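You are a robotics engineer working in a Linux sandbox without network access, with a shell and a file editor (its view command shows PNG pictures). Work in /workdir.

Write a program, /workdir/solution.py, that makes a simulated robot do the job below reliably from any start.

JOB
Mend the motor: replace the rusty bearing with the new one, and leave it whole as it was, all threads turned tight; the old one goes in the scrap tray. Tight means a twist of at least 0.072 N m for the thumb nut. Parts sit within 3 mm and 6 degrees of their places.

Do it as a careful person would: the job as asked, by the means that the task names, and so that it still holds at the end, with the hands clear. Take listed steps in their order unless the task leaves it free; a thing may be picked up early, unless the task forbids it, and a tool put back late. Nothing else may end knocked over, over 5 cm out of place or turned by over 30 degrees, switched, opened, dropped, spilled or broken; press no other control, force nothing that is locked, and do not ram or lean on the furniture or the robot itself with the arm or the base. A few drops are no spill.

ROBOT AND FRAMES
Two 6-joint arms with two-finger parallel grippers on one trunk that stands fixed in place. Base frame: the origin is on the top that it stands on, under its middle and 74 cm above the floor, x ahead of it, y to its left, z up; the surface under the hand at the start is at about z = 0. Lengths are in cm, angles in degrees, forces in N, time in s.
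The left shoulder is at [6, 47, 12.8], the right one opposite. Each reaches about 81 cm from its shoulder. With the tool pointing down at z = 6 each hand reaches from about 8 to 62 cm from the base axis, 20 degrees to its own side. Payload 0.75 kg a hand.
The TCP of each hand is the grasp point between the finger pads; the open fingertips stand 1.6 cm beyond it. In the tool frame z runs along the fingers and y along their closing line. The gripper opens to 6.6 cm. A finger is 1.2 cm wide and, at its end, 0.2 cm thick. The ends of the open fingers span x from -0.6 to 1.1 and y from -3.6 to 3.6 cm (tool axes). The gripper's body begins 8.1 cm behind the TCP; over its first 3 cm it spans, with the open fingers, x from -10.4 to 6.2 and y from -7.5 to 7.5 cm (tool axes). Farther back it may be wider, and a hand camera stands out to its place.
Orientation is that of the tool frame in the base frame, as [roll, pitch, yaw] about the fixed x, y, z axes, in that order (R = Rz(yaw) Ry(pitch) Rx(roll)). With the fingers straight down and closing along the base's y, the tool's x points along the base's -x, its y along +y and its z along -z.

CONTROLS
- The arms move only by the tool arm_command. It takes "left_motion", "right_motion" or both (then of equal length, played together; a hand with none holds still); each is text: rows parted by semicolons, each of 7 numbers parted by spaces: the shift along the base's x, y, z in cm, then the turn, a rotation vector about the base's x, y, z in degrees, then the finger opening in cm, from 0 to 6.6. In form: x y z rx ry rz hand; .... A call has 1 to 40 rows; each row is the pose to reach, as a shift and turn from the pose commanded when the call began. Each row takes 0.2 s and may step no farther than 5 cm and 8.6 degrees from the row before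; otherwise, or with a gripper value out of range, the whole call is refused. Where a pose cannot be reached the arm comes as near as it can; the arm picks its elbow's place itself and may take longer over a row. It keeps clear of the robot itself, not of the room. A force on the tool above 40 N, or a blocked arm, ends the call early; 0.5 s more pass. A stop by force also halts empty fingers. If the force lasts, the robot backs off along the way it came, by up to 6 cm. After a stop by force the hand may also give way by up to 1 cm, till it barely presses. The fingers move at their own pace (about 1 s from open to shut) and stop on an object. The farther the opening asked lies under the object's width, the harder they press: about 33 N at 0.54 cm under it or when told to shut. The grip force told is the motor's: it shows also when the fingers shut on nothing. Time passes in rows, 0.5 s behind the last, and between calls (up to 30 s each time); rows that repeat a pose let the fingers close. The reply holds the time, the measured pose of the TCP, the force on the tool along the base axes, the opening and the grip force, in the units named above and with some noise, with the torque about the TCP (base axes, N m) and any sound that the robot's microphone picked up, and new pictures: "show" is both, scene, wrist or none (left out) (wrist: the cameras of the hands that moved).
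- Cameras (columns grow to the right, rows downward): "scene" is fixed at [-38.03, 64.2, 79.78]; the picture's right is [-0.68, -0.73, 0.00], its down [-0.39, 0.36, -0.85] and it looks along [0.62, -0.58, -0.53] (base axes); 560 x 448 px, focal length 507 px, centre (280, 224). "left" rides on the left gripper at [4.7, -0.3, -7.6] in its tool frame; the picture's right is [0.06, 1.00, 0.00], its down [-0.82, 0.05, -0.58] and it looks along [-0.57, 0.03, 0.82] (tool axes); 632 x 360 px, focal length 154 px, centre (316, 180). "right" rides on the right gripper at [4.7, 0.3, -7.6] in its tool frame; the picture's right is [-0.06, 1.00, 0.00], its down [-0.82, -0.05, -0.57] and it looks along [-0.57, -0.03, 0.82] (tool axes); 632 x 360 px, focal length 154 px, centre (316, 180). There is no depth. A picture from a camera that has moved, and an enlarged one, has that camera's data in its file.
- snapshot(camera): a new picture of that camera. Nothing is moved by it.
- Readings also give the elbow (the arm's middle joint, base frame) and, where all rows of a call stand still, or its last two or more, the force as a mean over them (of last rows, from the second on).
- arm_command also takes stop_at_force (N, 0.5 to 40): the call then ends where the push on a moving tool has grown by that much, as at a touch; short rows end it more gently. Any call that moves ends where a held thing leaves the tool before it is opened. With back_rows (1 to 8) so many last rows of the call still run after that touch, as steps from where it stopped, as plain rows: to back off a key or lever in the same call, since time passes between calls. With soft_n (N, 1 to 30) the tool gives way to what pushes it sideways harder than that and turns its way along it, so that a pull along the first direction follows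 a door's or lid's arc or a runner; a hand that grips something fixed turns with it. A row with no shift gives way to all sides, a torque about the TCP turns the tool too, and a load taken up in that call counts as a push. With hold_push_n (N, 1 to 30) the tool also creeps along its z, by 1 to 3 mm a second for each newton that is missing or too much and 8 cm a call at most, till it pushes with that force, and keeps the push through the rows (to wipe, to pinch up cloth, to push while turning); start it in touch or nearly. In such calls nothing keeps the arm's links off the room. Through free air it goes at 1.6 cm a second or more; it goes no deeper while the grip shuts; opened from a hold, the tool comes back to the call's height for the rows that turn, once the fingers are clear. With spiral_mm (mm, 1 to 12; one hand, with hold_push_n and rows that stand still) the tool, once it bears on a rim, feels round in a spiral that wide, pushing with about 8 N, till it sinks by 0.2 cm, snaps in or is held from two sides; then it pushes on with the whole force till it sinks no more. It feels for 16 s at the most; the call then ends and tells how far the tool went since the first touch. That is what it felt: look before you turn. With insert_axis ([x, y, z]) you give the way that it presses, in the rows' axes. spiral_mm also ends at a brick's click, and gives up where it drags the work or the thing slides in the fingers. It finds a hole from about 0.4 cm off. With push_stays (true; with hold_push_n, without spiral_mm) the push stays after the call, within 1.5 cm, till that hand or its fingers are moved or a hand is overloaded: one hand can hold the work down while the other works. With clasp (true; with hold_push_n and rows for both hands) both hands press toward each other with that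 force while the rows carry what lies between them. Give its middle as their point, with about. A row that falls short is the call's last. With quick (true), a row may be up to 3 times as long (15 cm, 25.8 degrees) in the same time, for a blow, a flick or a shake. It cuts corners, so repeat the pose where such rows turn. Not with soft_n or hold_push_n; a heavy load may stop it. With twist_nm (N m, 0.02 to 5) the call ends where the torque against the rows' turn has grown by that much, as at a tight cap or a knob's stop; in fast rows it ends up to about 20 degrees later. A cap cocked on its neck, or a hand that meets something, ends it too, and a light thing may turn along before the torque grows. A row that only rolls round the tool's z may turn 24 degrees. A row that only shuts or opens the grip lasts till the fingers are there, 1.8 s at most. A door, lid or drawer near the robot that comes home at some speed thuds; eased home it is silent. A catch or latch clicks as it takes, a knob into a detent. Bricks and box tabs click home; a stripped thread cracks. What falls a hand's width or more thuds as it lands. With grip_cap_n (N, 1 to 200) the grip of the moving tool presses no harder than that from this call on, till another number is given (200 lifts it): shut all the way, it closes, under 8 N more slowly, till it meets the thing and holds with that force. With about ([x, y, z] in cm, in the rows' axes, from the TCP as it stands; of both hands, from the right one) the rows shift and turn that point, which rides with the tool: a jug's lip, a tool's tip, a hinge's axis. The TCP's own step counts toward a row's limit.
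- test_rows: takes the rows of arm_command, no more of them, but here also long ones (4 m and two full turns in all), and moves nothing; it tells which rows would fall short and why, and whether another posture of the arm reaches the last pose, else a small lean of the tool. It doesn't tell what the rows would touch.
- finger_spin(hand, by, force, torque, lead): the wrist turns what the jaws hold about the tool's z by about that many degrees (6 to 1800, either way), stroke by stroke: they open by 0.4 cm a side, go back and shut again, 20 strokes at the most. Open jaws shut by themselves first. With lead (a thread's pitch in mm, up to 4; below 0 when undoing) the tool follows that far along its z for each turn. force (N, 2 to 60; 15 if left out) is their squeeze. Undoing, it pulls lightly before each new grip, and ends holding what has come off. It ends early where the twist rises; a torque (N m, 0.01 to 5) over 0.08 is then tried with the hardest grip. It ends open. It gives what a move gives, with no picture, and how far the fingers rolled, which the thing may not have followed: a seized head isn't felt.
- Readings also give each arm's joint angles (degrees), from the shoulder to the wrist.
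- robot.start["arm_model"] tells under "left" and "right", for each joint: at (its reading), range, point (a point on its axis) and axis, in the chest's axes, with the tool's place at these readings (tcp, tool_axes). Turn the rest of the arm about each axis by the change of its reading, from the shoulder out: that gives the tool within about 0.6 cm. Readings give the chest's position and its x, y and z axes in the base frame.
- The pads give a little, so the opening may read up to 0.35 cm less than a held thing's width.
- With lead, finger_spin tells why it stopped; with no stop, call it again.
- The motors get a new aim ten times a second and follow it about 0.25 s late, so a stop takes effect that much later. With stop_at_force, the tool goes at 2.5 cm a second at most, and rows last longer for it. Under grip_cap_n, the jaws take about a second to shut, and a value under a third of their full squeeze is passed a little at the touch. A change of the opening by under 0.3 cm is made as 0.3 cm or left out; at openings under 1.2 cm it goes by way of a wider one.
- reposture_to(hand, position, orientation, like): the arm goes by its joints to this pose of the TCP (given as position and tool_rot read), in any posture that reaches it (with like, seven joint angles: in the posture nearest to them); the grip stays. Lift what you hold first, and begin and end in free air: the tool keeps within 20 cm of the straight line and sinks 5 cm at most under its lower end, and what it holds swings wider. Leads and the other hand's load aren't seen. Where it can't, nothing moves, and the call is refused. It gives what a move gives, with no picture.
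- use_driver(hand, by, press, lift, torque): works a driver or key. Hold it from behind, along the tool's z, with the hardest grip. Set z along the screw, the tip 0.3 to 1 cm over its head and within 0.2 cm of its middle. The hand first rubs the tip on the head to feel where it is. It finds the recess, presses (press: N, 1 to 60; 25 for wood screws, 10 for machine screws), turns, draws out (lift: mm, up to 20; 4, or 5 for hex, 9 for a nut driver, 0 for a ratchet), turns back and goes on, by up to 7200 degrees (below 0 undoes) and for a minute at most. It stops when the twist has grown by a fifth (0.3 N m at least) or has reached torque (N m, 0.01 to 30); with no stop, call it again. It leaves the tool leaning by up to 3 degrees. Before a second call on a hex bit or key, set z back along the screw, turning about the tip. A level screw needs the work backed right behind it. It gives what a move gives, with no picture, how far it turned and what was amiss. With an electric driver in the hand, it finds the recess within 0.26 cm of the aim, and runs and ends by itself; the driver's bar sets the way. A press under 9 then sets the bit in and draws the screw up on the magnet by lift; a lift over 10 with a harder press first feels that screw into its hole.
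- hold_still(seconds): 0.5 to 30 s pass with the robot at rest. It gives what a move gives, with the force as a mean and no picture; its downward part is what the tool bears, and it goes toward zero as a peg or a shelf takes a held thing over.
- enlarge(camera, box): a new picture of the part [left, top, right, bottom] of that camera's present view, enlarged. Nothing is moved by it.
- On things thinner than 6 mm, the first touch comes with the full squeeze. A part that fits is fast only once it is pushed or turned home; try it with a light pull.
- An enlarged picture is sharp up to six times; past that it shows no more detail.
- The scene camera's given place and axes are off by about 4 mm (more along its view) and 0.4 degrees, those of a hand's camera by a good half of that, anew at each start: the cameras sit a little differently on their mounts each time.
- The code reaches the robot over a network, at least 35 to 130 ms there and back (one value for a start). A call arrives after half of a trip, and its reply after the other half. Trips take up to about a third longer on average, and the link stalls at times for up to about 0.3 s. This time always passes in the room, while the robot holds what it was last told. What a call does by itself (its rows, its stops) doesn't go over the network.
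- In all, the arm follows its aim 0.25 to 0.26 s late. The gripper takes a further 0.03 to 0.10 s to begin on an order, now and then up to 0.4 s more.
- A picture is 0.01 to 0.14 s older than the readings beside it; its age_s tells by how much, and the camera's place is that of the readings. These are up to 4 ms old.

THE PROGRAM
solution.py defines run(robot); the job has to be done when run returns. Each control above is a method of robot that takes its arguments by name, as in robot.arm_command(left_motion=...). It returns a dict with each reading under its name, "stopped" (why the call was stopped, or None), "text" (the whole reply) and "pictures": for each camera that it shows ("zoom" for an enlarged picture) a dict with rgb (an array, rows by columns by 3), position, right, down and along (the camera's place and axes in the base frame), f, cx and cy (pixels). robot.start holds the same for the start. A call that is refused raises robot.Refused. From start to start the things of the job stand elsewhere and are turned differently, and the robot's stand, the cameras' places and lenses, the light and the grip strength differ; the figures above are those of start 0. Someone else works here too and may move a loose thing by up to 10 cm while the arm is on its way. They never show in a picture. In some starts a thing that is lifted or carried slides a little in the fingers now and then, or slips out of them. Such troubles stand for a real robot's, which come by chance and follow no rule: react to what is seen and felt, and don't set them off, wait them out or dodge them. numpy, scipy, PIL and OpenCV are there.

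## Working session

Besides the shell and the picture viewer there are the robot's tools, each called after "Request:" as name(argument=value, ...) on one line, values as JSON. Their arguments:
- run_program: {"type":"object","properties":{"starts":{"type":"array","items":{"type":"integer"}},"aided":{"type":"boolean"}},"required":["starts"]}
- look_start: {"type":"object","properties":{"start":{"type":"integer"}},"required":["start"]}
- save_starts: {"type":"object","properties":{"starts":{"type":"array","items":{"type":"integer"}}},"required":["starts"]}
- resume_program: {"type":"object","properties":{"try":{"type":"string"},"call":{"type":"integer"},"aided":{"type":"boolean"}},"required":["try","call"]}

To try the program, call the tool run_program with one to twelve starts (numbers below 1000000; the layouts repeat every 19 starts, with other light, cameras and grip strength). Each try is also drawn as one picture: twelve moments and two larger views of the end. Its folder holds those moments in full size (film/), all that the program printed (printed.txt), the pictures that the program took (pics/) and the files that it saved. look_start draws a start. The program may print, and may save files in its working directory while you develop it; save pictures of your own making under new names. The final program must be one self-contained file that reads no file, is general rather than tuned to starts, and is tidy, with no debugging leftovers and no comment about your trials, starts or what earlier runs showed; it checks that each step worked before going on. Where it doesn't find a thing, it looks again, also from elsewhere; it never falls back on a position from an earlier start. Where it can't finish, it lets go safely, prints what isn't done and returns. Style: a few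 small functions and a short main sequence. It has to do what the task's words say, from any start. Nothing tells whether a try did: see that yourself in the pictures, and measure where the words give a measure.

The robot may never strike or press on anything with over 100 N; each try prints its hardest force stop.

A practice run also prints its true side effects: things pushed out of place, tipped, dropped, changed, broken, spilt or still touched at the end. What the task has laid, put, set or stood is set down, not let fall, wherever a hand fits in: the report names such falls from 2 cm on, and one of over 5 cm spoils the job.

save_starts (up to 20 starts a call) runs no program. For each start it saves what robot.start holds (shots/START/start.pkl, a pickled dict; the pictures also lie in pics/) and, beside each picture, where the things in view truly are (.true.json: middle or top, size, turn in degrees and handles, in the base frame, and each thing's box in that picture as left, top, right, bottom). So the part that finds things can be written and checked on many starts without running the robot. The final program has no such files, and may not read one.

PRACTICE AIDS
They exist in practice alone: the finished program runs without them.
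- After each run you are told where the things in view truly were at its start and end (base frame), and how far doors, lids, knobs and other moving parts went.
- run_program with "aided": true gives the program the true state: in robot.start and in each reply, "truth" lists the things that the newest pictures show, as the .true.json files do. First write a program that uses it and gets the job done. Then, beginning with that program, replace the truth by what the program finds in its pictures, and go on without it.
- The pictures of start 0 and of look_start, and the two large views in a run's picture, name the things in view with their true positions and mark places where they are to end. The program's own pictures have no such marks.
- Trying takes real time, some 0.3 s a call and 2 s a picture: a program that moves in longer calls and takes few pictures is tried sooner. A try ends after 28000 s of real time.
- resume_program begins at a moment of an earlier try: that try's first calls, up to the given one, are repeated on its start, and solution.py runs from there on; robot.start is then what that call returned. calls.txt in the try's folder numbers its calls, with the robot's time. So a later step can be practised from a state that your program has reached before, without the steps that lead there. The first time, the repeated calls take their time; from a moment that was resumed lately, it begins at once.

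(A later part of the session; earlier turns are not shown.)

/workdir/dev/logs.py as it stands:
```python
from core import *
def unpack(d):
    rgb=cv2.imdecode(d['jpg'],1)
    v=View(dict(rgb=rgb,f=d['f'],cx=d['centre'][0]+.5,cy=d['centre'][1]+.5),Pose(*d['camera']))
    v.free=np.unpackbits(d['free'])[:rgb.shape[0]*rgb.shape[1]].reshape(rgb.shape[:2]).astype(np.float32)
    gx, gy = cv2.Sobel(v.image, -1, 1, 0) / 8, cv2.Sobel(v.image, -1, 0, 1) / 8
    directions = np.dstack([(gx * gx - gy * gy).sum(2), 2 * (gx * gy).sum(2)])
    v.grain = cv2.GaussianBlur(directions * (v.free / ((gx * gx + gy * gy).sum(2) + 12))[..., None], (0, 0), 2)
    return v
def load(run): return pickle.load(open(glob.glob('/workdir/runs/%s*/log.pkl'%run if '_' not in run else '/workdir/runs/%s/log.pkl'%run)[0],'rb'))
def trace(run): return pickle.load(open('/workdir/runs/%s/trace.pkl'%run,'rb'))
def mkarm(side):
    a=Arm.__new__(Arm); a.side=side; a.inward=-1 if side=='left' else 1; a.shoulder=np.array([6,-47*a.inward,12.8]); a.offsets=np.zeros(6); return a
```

```bash
cd /workdir && for s in 0 7 13; do echo "#### $s"; awk '/===== 9 /{p=1} p' runs/041_start$s/log.txt | cut -c1-230 | head -48; done
```

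```text
#### 0
 454  619.2 ===== 9 see how the bearing sits
 461  629.4 look rusty bearing r 2 [25.47 -0.57 11.51] tilt [-0.3 -0.7] yaw -0.0 0.79/1.00 rel [0.79 0.21 5.23] w4.51 true [25.0, -1.0] foot 11.4 tilt 0 yaw -90.0
 463  630.8 look rusty bearing r 0.5 [25.47 -0.56 11.51] tilt [-0.2 -0.5] yaw -0.0 0.78/1.00 rel [0.13 0.07 1.7 ] w4.51 true [25.0, -1.0] foot 11.4 tilt 0 yaw -90.0
 464  632.2 ===== 10 put the rusty bearing in the scrap tray
 466  633.0 look rusty bearing r 2 [25.47 -0.59 11.53] tilt [-0.3 -0.8] yaw -0.0 0.83/1.00 rel [ 0.42 -0.07  5.46] w4.51 true [25.0, -1.0] foot 11.4 tilt 0 yaw -90.0
 468  634.4 look rusty bearing r 0.5 [25.44 -0.54 11.52] tilt [-0.2 -0.5] yaw -0.0 0.79/1.00 rel [0.45 0.07 2.13] w4.51 true [25.0, -1.0] foot 11.4 tilt 0 yaw -90.0
 473  638.6   grasp [25.54 -0.23 13.31] F [-1.2 -0.4  0.9] w3.09
 474  640.2   strain 8 13.81 [25.57 -0.27 13.49] F [ -4.3  -8.1 -21. ] w3.09
 475  640.9   strain 8 14.31 [25.57 -0.27 13.87] F [ -4.1  -7.4 -21.1] w3.11
 476  641.7   strain 8 14.81 [25.56 -0.31 14.4 ] F [ -4.   -9.  -21.2] w3.09
 477  642.5   strain 8 15.31 [25.58 -0.31 15.01] F [ -4.   -9.4 -19.2] w3.09
 478  643.2   strain 8 15.81 [25.63 -0.15 15.83] F [-0.2  0.4 -4.7] w3.09
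 480  644.8 look rusty bearing r 0.4 [25.5  -0.61 18.53] tilt [-1.  -1.4] yaw -0.1 0.81/1.00 rel [ 0.3  -0.01  1.89] w3.09 true [25.0, -1.0] foot 18.4 tilt 1 yaw -89.0
 485  650.6 look scrap tray r 3 [ 23.78 -25.25  -0.37] tilt [-0.1 -0.1] yaw 146.8 0.91/0.75 rel [-0.22 -0.4  14.63] w3.09 true [22.8, -25.6] foot 0.0 tilt 0 yaw 146.0
 487  652.9 look scrap tray r 3 [ 23.76 -25.21  -0.23] tilt [0.  0.3] yaw 146.8 0.86/0.78 rel [0.52 0.04 7.78] w3.09 true [22.8, -25.6] foot 0.0 tilt 0 yaw 146.0
 489  654.9 look rusty bearing r 0.4 [ 23.79 -25.22   4.42] tilt [-0.2 -0.4] yaw 0.1 0.80/1.00 rel [ 0.3  -0.01  1.9 ] w3.09 true [22.9, -25.7] foot 4.4 tilt 0 yaw -85.0
 493  660.2   push_down [ 23.88 -24.96   2.27] F [0.3 0.6 7.1] w3.09
 496  662.0 look rusty bearing r 0.6 [ 23.77 -25.24   0.37] tilt [-0.2 -0.3] yaw -0.2 0.84/1.00 rel [ 0.31 -0.01  1.88] w4.47 true [22.9, -25.8] foot 0.4 tilt 0 yaw -85.0
 498  663.1 look scrap tray r 1 [ 23.77 -25.19  -0.23] tilt [0.3 0.5] yaw 146.8 0.92/1.00 rel [0.23 0.1  7.33] w4.47 true [22.8, -25.5] foot 0.0 tilt 0 yaw 146.0
 499  663.1 look rusty bearing r 1 [ 23.78 -25.3    0.38] tilt [-0.2 -0.3] yaw -0.2 0.89/1.00 rel [0.31 0.04 6.74] w4.47 true [22.9, -25.8] foot 0.4 tilt 0 yaw -85.0
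 499  663.1 ===== 11 fit the new bearing
 504  670.7 MISS new bearing r 2 [ 9.76 -7.4   0.  ] tilt [0. 0.] yaw 30.0 0.00/0.00 rel [1.58 0.16 5.16] w4.47 true [12.8, -1.8] foot 0.0 tilt 0 yaw -87.0
 510  683.1 STOP arm_command stopped in row 6 (right hand): the force on the tool passed its limit at 48 N (the readings are from after the stop); the commanded pose is now the measured one
 512  684.9 TROUBLE stopped in row 6 (right hand): the force on the tool passed its limit at 48 N (the readings are from after the stop); the commanded pose is now the measured one
 517  691.1 STOP arm_command stopped in row 4 (right hand): the force on the tool passed its limit at 44 N (the readings are from after the stop); the commanded pose is now the measured one
 519  693.4 TROUBLE stopped in row 4 (right hand): the force on the tool passed its limit at 44 N (the readings are from after the stop); the commanded pose is now the measured one
 523  698.5 STOP arm_command stopped in row 4 (right hand): the force on the tool passed its limit at 47 N (the readings are from after the stop); the commanded pose is now the measured one
 525  700.4 TROUBLE stopped in row 4 (right hand): the force on the tool passed its limit at 47 N (the readings are from after the stop); the commanded pose is now the measured one
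 531  706.2 look new bearing r 2 [14.3   0.25  0.19] tilt [-0.  -0.1] yaw -105.0 0.89/1.00 rel [ 2.72 -1.01  9.16] w4.26 true [14.0, -0.2] foot 0.0 tilt 0 yaw -86.0
 532  707.3 STOP arm_command stopped in row 2 (right hand): the force on the tool passed its limit at 58 N (the readings are from after the stop); the commanded pose is now the measured one
 534  709.1 TROUBLE stopped in row 2 (right hand): the force on the tool passed its limit at 58 N (the readings are from after the stop); the commanded pose is now the measured one
 539  715.1 STOP arm_command stopped in row 4 (right hand): the force on the tool passed its limit at 44 N (the readings are from after the stop); the commanded pose is now the measured one
 541  717.4 TROUBLE stopped in row 4 (right hand): the force on the tool passed its limit at 44 N (the readings are from after the stop); the commanded pose is now the measured one
#### 7
 472  624.7 ===== 9 see how the bearing sits
 477  633.3 look rusty bearing l 2 [20.12  3.87 11.62] tilt [-0.5  0.8] yaw 0.0 0.82/1.00 rel [ 0.93 -0.12  5.14] w4.48 true [20.0, 4.0] foot 11.4 tilt 0 yaw -90.0
 479  634.8 look rusty bearing l 0.5 [20.12  3.89 11.62] tilt [-0.4  0.5] yaw 0.0 0.80/0.92 rel [ 0.34 -0.13  2.23] w4.48 true [20.0, 4.0] foot 11.4 tilt 0 yaw -90.0
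 480  636.2 ===== 10 put the rusty bearing in the scrap tray
 488  649.9 look rusty bearing r 2 [20.06  3.87 11.58] tilt [-0.2 -0.2] yaw -0.0 0.81/1.00 rel [0.96 0.11 5.51] w4.54 true [20.0, 4.0] foot 11.4 tilt 0 yaw -90.0
 490  651.4 look rusty bearing r 0.5 [20.07  3.9  11.56] tilt [-0.3 -0.2] yaw -0.0 0.80/1.00 rel [0.51 0.11 2.13] w4.54 true [20.0, 4.0] foot 11.4 tilt 0 yaw -90.0
 495  655.6   grasp [20.11  4.13 13.54] F [ -4.9 -13.8   0.2] w3.08
 496  657.6   strain 8 14.04 [20.12  4.14 13.74] F [ -2.8  -9.8 -16.6] w3.08
 497  658.3   strain 8 14.54 [20.14  4.15 14.09] F [ -3.  -10.3 -17.4] w3.08
 498  659.3   strain 8 15.04 [20.15  4.14 14.69] F [ -2.4 -11.9 -19. ] w3.08
 499  660.1   strain 8 15.54 [20.15  4.14 15.2 ] F [ -3.4 -12.3 -17.3] w3.08
 500  660.8   strain 8 16.04 [20.17  4.3  16.2 ] F [-0.7 -4.7 -7.3] w3.08
 502  662.4 look rusty bearing r 0.4 [20.06  3.85 18.8 ] tilt [-0.5 -1.1] yaw -0.3 0.81/1.00 rel [ 0.46 -0.01  1.93] w3.08 true [20.0, 4.0] foot 18.6 tilt 1 yaw -90.0
 508  668.7 look scrap tray r 3 [ 25.87 -14.97  -0.9 ] tilt [ 1.2 -0.4] yaw 113.5 0.79/0.83 rel [ 1.95  0.34 15.42] w3.08 true [25.9, -15.0] foot 0.0 tilt 0 yaw 114.0
 510  671.4 look scrap tray r 3 [ 26.03 -15.27  -0.55] tilt [0.4 0.3] yaw 113.5 0.85/0.80 rel [ 1.15 -0.3   8.03] w3.08 true [25.9, -15.0] foot 0.0 tilt 0 yaw 114.0
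 512  674.0 look rusty bearing r 0.4 [ 25.88 -15.23   4.27] tilt [ 0. -0.] yaw -0.0 0.84/1.00 rel [ 0.46 -0.01  1.93] w3.08 true [26.1, -15.1] foot 4.1 tilt 0 yaw -90.0
 516  679.3   push_down [ 26.26 -14.84   2.45] F [ 0.3 -0.4  7.7] w3.08
 519  681.0 look rusty bearing r 0.6 [ 26.16 -15.09   0.52] tilt [-0.3 -0.1] yaw -0.5 0.88/1.00 rel [0.58 0.03 1.92] w4.48 true [26.3, -15.0] foot 0.4 tilt 0 yaw -91.0
 521  682.1 look scrap tray r 1 [ 25.76 -15.29  -0.11] tilt [0.2 0.2] yaw 113.6 0.89/1.00 rel [1.13 0.21 7.16] w4.48 true [25.9, -15.0] foot 0.0 tilt 0 yaw 114.0
 522  682.1 look rusty bearing r 1 [ 26.17 -15.09   0.51] tilt [-0.4 -0.1] yaw -0.5 0.88/1.00 rel [ 0.74 -0.14  6.58] w4.48 true [26.3, -15.0] foot 0.4 tilt 0 yaw -91.0
 522  682.1 ===== 11 fit the new bearing
 530  696.3 look new bearing l 2 [22.7  17.28  0.1 ] tilt [-0.6  0.3] yaw 15.0 0.87/1.00 rel [2.77 0.67 5.14] w4.48 true [22.4, 17.4] foot 0.0 tilt 0 yaw -71.0
 532  697.8 look new bearing l 0.5 [22.74 17.24  0.11] tilt [-0.6  0.4] yaw 15.0 0.72/1.00 rel [ 0.76 -0.18  2.42] w4.48 true [22.4, 17.4] foot 0.0 tilt 0 yaw -71.0
 538  702.7   go err [ 0.07  0.01 -0.03] 2.6
 539  703.8   grasp [22.77 17.31  2.16] F [-2.3  1.1  2.8] w3.08
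 541  704.8 look new bearing l 0.4 [22.76 17.64  1.25] tilt [-0.5  0.1] yaw 14.9 0.69/1.00 rel [0.77 0.02 1.91] w3.08 true [22.5, 17.8] foot 1.1 tilt 1 yaw -70.0
 545  710.4 look new bearing l 0.4 [20.04  3.76 18.59] tilt [-0.4  0.9] yaw -0.3 0.73/1.00 rel [0.78 0.02 1.9 ] w3.08 true [19.9, 3.9] foot 18.4 tilt 0 yaw -85.0
 550  714.7 look new bearing l 0.4 [20.13  3.85 17.69] tilt [ 0.2 -0. ] yaw 0.5 0.68/1.00 rel [0.77 0.01 1.9 ] w3.08 true [20.1, 4.0] foot 17.5 tilt 1 yaw -85.0
 557  738.7 SPIRAL ['the left tool went since the first touch: [-0.16, -0.04, -0.21]']
 559  740.6   push_down [20.08  3.69 15.63] F [-0.6  2.6  8.3] w3.08
 560  740.6 MISS new bearing l 0.4 [20.13  3.79 13.7 ] tilt [ 0.5 -4.1] yaw -0.8 0.58/0.92 rel [0.84 0.01 1.79] w3.08 true [20.0, 3.9] foot 13.3 tilt 5 yaw -86.0
 561  740.6 MISS new bearing l 1 [20.14  3.78 13.7 ] tilt [ 0.4 -4. ] yaw -0.8 0.55/0.92 rel [0.83 0.01 1.8 ] w3.08 true [20.0, 3.9] foot 13.3 tilt 5 yaw -86.0
 561  740.6 TROUBLE the new bearing is not in the hand
 565  748.0 look new bearing l 0.4 [20.03  3.67 20.1 ] tilt [ 0.7 -4.7] yaw -0.9 0.71/1.00 rel [0.83 0.01 1.83] w3.08 true [19.9, 3.7] foot 19.8 tilt 5 yaw -85.0
 567  750.1 look new bearing l 0.4 [20.23  3.8  18.57] tilt [-0.6  0.7] yaw -0.2 0.67/1.00 rel [0.82 0.01 1.84] w3.08 true [20.1, 4.0] foot 18.4 tilt 0 yaw -85.0
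 570  752.9 look new bearing l 0.4 [20.13  3.91 17.64] tilt [-0.3  0.8] yaw 0.4 0.69/1.00 rel [0.83 0.01 1.83] w3.08 true [20.0, 4.1] foot 17.5 tilt 0 yaw -84.0
 574  771.9 STOP arm_command stopped in row 3 (left hand): it sank and bears again, or is held from two sides; the commanded pose is now the measured one
 574  771.9 SPIRAL ['the left tool went since the first touch: [0.04, 0.03, -0.52]']
 576  773.8   push_down [20.11  3.96 15.06] F [-1.1  1.3  4.3] w3.08
 577  773.8 MISS new bearing l 0.4 [20.15  3.81 13.1 ] tilt [-0.1  2.1] yaw -0.7 0.57/0.83 rel [0.82 0.01 1.82] w3.08 true [20.0, 4.0] foot 12.9 tilt 1 yaw -85.0
 578  773.8 MISS new bearing l 1 [20.15  3.81 13.09] tilt [-0.   2.1] yaw -0.7 0.58/0.83 rel [0.83 0.   1.82] w3.08 true [20.0, 4.0] foot 12.9 tilt 1 yaw -85.0
 578  773.8 TROUBLE the new bearing is not in the hand
 582  782.9 look new bearing l 0.4 [20.01  4.05 20.06] tilt [0.1 1.4] yaw -0.8 0.65/1.00 rel [0.81 0.01 1.86] w3.08 true [19.9, 4.2] foot 19.9 tilt 1 yaw -85.0
 584  785.5 look new bearing l 0.4 [20.3   3.71 18.78] tilt [-0.5  0.9] yaw -0.2 0.64/1.00 rel [0.82 0.01 1.86] w3.08 true [20.2, 3.9] foot 18.6 tilt 0 yaw -85.0
 588  789.7 look new bearing l 0.4 [20.15  3.89 17.63] tilt [-0.4  0.4] yaw 0.4 0.67/1.00 rel [0.82 0.01 1.85] w3.08 true [20.0, 4.1] foot 17.5 tilt 0 yaw -84.0
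 595  805.8 STOP arm_command stopped in row 3 (left hand): it sank and bears again, or is held from two sides; the commanded pose is now the measured one
 595  805.8 SPIRAL ['the left tool went since the first touch: [-0.02, 0.01, -0.18]']
 597  807.7   push_down [20.17  3.79 15.67] F [-1.9  0.9  5.5] w3.08
#### 13
 459  657.9 ===== 9 see how the bearing sits
 466  669.4 look rusty bearing r 2 [35.31  4.19 11.53] tilt [-0.4 -0.4] yaw -0.0 0.83/1.00 rel [ 2.61 -0.16  5.11] w4.54 true [35.0, 4.0] foot 11.4 tilt 0 yaw -90.0
 468  671.0 look rusty bearing r 0.5 [35.35  4.24 11.55] tilt [-0.1 -0.3] yaw -0.0 0.74/0.92 rel [0.71 0.08 2.3 ] w4.54 true [35.0, 4.0] foot 11.4 tilt 0 yaw -90.0
 469  672.6 ===== 10 put the rusty bearing in the scrap tray
 471  673.4 look rusty bearing r 2 [35.3   4.2  11.55] tilt [-0.5 -0.5] yaw -0.0 0.82/1.00 rel [2.57 0.1  5.53] w4.54 true [35.0, 4.0] foot 11.4 tilt 0 yaw -90.0
 473  675.0 look rusty bearing r 0.5 [35.32  4.21 11.54] tilt [-0.  -0.1] yaw -0.0 0.71/0.92 rel [ 0.81 -0.18  2.18] w4.54 true [35.0, 4.0] foot 11.4 tilt 0 yaw -90.0
 475  677.3   grasp [35.26  4.09 13.36] F [0.9 0.9 4.6] w3.07
 476  679.7   strain 8 13.86 [35.27  4.1  13.72] F [ -8.5 -15.3 -18.8] w3.07
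 477  680.7   strain 8 14.36 [35.28  4.12 14.11] F [ -8.3 -13.8 -20.7] w3.07
 478  681.5   strain 8 14.86 [35.24  4.12 14.37] F [ -6.2 -12.3 -20. ] w3.07
 479  682.4   strain 8 15.36 [35.26  4.11 14.94] F [ -8.8 -13.4 -19. ] w3.07
 480  683.2   strain 8 15.86 [35.33  4.28 16.01] F [-1.9 -3.5 -5.8] w3.07
 482  684.9 look rusty bearing r 0.4 [35.41  4.46 18.84] tilt [-0.7 -1.5] yaw 0.1 0.85/1.00 rel [ 0.54 -0.02  1.77] w3.07 true [35.1, 4.2] foot 18.7 tilt 1 yaw -90.0
 488  692.2 look scrap tray r 3 [ 40.31 -13.86  -0.62] tilt [-1.2  0.8] yaw 36.0 0.78/1.00 rel [ 5.27 -0.61 14.42] w3.07 true [39.5, -14.5] foot 0.0 tilt 0 yaw 36.0
 490  695.4 look scrap tray r 3 [ 38.19 -14.89  -0.78] tilt [-0.6  1.2] yaw 36.6 0.85/1.00 rel [4.73 1.18 6.79] w3.07 true [39.5, -14.5] foot 0.0 tilt 0 yaw 36.0
 492  697.1 look rusty bearing r 0.4 [ 38.21 -14.97   4.01] tilt [0.7 0.4] yaw 0.0 0.81/1.00 rel [ 0.54 -0.02  1.77] w3.07 true [37.5, -15.4] foot 3.7 tilt 1 yaw -90.0
 497  703.4   push_down [ 38.1  -14.93   2.54] F [ 0.5 -0.1  6.7] w3.07
 500  705.5 look rusty bearing r 0.6 [ 37.76 -14.47   0.56] tilt [-0.1 -0.6] yaw -0.1 0.86/1.00 rel [0.62 0.6  1.88] w4.45 true [37.0, -15.0] foot 0.4 tilt 0 yaw -90.0
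 502  706.8 look scrap tray r 1 [ 37.13 -15.31  -0.23] tilt [-0.2  0.5] yaw 35.6 0.70/1.00 rel [3.47 0.68 6.54] w4.47 true [38.9, -14.2] foot 0.0 tilt 0 yaw 35.0
 503  706.8 look rusty bearing r 1 [ 37.58 -14.61   0.64] tilt [-0.1 -0.5] yaw -0.1 0.83/1.00 rel [2.34 0.62 6.07] w4.47 true [36.9, -15.1] foot 0.4 tilt 0 yaw -90.0
 503  706.8 ===== 11 fit the new bearing
 509  715.5 look new bearing r 2 [17.88 -1.7   0.1 ] tilt [-0.4 -0.4] yaw -0.0 0.87/1.00 rel [ 1.59 -0.9   5.5 ] w4.47 true [17.5, -2.3] foot 0.0 tilt 0 yaw 57.0
 511  716.9 look new bearing r 2 [17.91 -1.67  0.13] tilt [-0.4 -0.5] yaw -0.0 0.86/1.00 rel [1.61 0.04 4.87] w4.47 true [17.5, -2.3] foot 0.0 tilt 0 yaw 57.0
 513  718.3 look new bearing r 0.5 [17.91 -1.7   0.09] tilt [-0.5 -0.3] yaw -0.0 0.84/1.00 rel [ 1.26 -0.12  2.36] w4.47 true [17.5, -2.3] foot 0.0 tilt 0 yaw 57.0
 516  721.4   grasp [17.89 -1.81  2.21] F [-0.3 -1.5  4.7] w3.09
 518  722.5 look new bearing r 0.4 [17.89 -2.14  0.86] tilt [-0.4  0.6] yaw 0.1 0.78/1.00 rel [ 0.73 -0.03  2.  ] w3.09 true [17.5, -2.7] foot 0.7 tilt 1 yaw 57.0
 524  730.1 look new bearing r 0.4 [35.53  4.4  18.14] tilt [-0.5 -1.3] yaw 0.0 0.81/1.00 rel [ 0.73 -0.02  2.  ] w3.09 true [35.2, 4.2] foot 18.0 tilt 1 yaw 57.0
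 530  734.8 look new bearing r 0.4 [35.34  4.25 17.59] tilt [-0.4 -0.3] yaw 0.4 0.80/1.00 rel [ 0.73 -0.02  2.  ] w3.09 true [35.0, 4.1] foot 17.5 tilt 0 yaw 57.0
 536  754.6 STOP arm_command stopped in row 3 (right hand): it sank and bears again, or is held from two sides; the commanded pose is now the measured one
 536  754.6 SPIRAL ['the right tool went since the first touch: [0.12, 0.18, -0.33]']
 538  756.6   push_down [35.52  4.49 15.62] F [-1.7 -3.9  7.7] w3.07
 539  756.6 MISS new bearing r 0.4 [35.44  4.35 13.67] tilt [2.4 1.9] yaw 0.3 0.57/0.92 rel [ 1.06 -0.02  1.68] w3.07 true [35.1, 4.1] foot 13.4 tilt 4 yaw 50.0
 540  756.6 look* new bearing r 1 [35.43  4.32 13.68] tilt [2.6 2.5] yaw 0.5 0.71/0.92 rel [ 1.09 -0.03  1.65] w3.07 true [35.1, 4.1] foot 13.4 tilt 4 yaw 50.0
 540  756.6 TROUBLE the new bearing did not slide on
 545  764.8 look new bearing r 0.4 [35.4   4.4  19.01] tilt [3.4 3.6] yaw 0.4 0.67/1.00 rel [ 1.08 -0.02  1.65] w3.07 true [35.1, 4.3] foot 18.8 tilt 6 yaw 50.0
 547  767.2 look new bearing r 0.4 [35.56  4.25 19.25] tilt [-0.6 -1.1] yaw 0.3 0.68/1.00 rel [ 1.08 -0.02  1.65] w3.07 true [35.2, 4.0] foot 19.1 tilt 1 yaw 50.0
 557  776.8 look new bearing r 0.4 [35.41  4.24 17.68] tilt [-0.4 -0.9] yaw -0.2 0.65/1.00 rel [ 1.08 -0.02  1.65] w3.07 true [35.1, 4.0] foot 17.5 tilt 0 yaw 49.0
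 561  796.6 STOP arm_command stopped in row 3 (right hand): it sank and bears again, or is held from two sides; the commanded pose is now the measured one
 561  796.6 SPIRAL ['the right tool went since the first touch: [0.05, 0.1, -0.55]']
 563  798.6   push_down [35.5   4.51 15.01] F [-0.3 -0.7  5. ] w3.04
 564  798.6 MISS new bearing r 0.4 [35.4   4.33 13.16] tilt [1.1 1.1] yaw 0.8 0.55/0.92 rel [ 1.15 -0.02  1.48] w3.04 true [35.0, 4.0] foot 12.9 tilt 2 yaw 50.0
 565  798.6 MISS new bearing r 1 [35.4   4.34 13.15] tilt [1.1 1.1] yaw 0.8 0.57/0.92 rel [ 1.15 -0.01  1.48] w3.04 true [35.0, 4.0] foot 12.9 tilt 2 yaw 50.0
 565  798.6 TROUBLE the new bearing is not in the hand
 569  808.7 look new bearing r 0.4 [35.51  4.37 19.9 ] tilt [-0.3 -1.1] yaw 0.6 0.64/1.00 rel [ 1.1  -0.02  1.66] w3.04 true [35.2, 4.1] foot 19.7 tilt 1 yaw 49.0
 571  811.4 look new bearing r 0.4 [35.45  4.31 18.41] tilt [-0.3 -0.4] yaw 0.2 0.66/1.00 rel [ 1.11 -0.03  1.66] w3.04 true [35.1, 4.0] foot 18.2 tilt 0 yaw 49.0
 573  814.0 look new bearing r 0.4 [35.34  4.26 17.56] tilt [ 0.1 -0.3] yaw -0.2 0.64/1.00 rel [ 1.11 -0.02  1.66] w3.04 true [35.0, 4.0] foot 17.4 tilt 0 yaw 48.0
 578  837.2 SPIRAL ['the right tool went since the first touch: [0.21, 0.33, -0.4]']
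 580  839.2   push_down [35.68  4.85 15.29] F [-1.1 -1.8  9.2] w3.04
```

```bash
cd /workdir && cat dev/show.py; python3 dev/show.py 041_start7 532 550 560 577 && cp /tmp/m.png /tmp/m1.png; python3 dev/show.py 041_start13 513 530 539 564
```

```text
import sys; sys.path.insert(0,'/workdir/dev')
from logs import *
from PIL import Image
def show(run,ns,cols=2,gamma=.7):
    ims=[]
    for e in load(run):
        if e['n'] in ns and 'pose' in e:
            v=unpack(e['view']); v.rgb=(255*(v.rgb/255.)**gamma).astype(np.uint8); im=draw(v,[(globals()[e['shape'][0]],Pose(*e['pose']))])
            cv2.putText(im,'%d %s %.2f'%(e['n'],e['name'],e['share']),(5,15),0,.5,(255,255,0)); ims.append(cv2.resize(im,(632,360)))
    while len(ims)%cols: ims.append(0*ims[0])
    Image.fromarray(np.vstack([np.hstack(ims[i:i+cols]) for i in range(0,len(ims),cols)])).save('/tmp/m.png')
if __name__=='__main__': show(sys.argv[1],[int(a) for a in sys.argv[2:]],2 if len(sys.argv)<7 else 3)
```

View /tmp/m1.png

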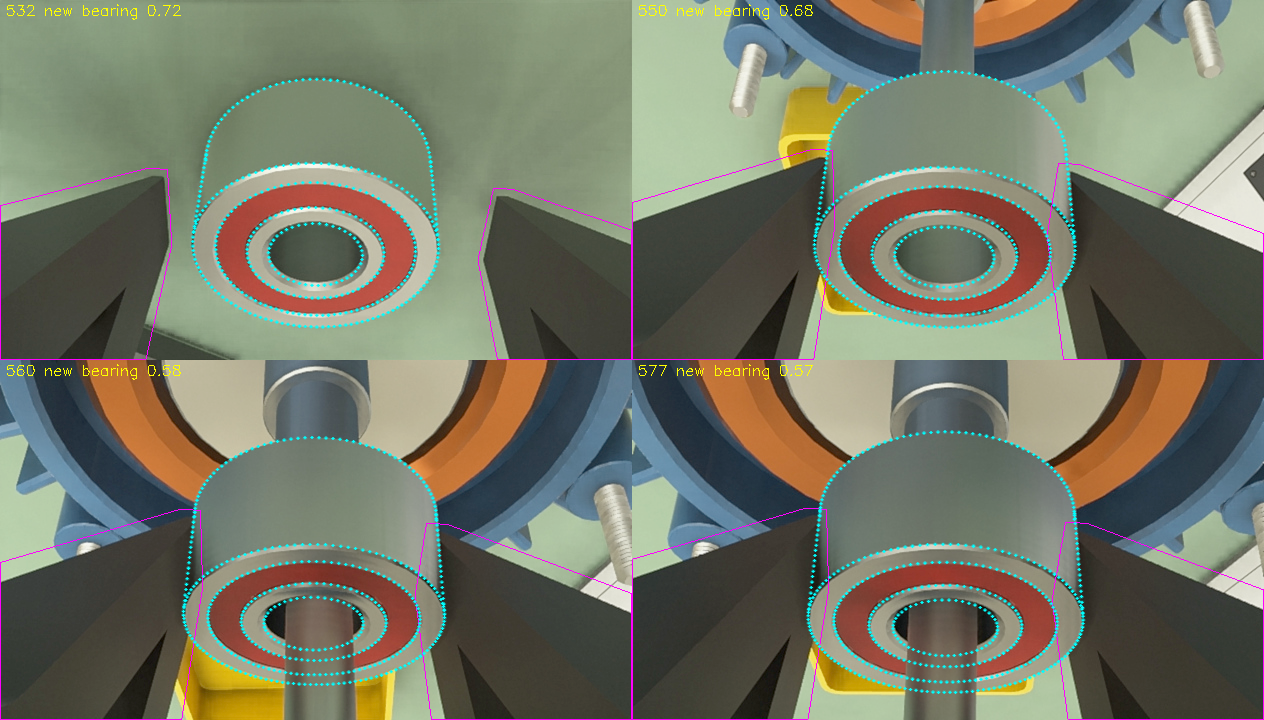

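View runs/041_start0/film.png

```text
The path runs/041_start0/film.png is not an absolute path, it should start with `/`. Maybe you meant /runs/041_start0/film.png?
```

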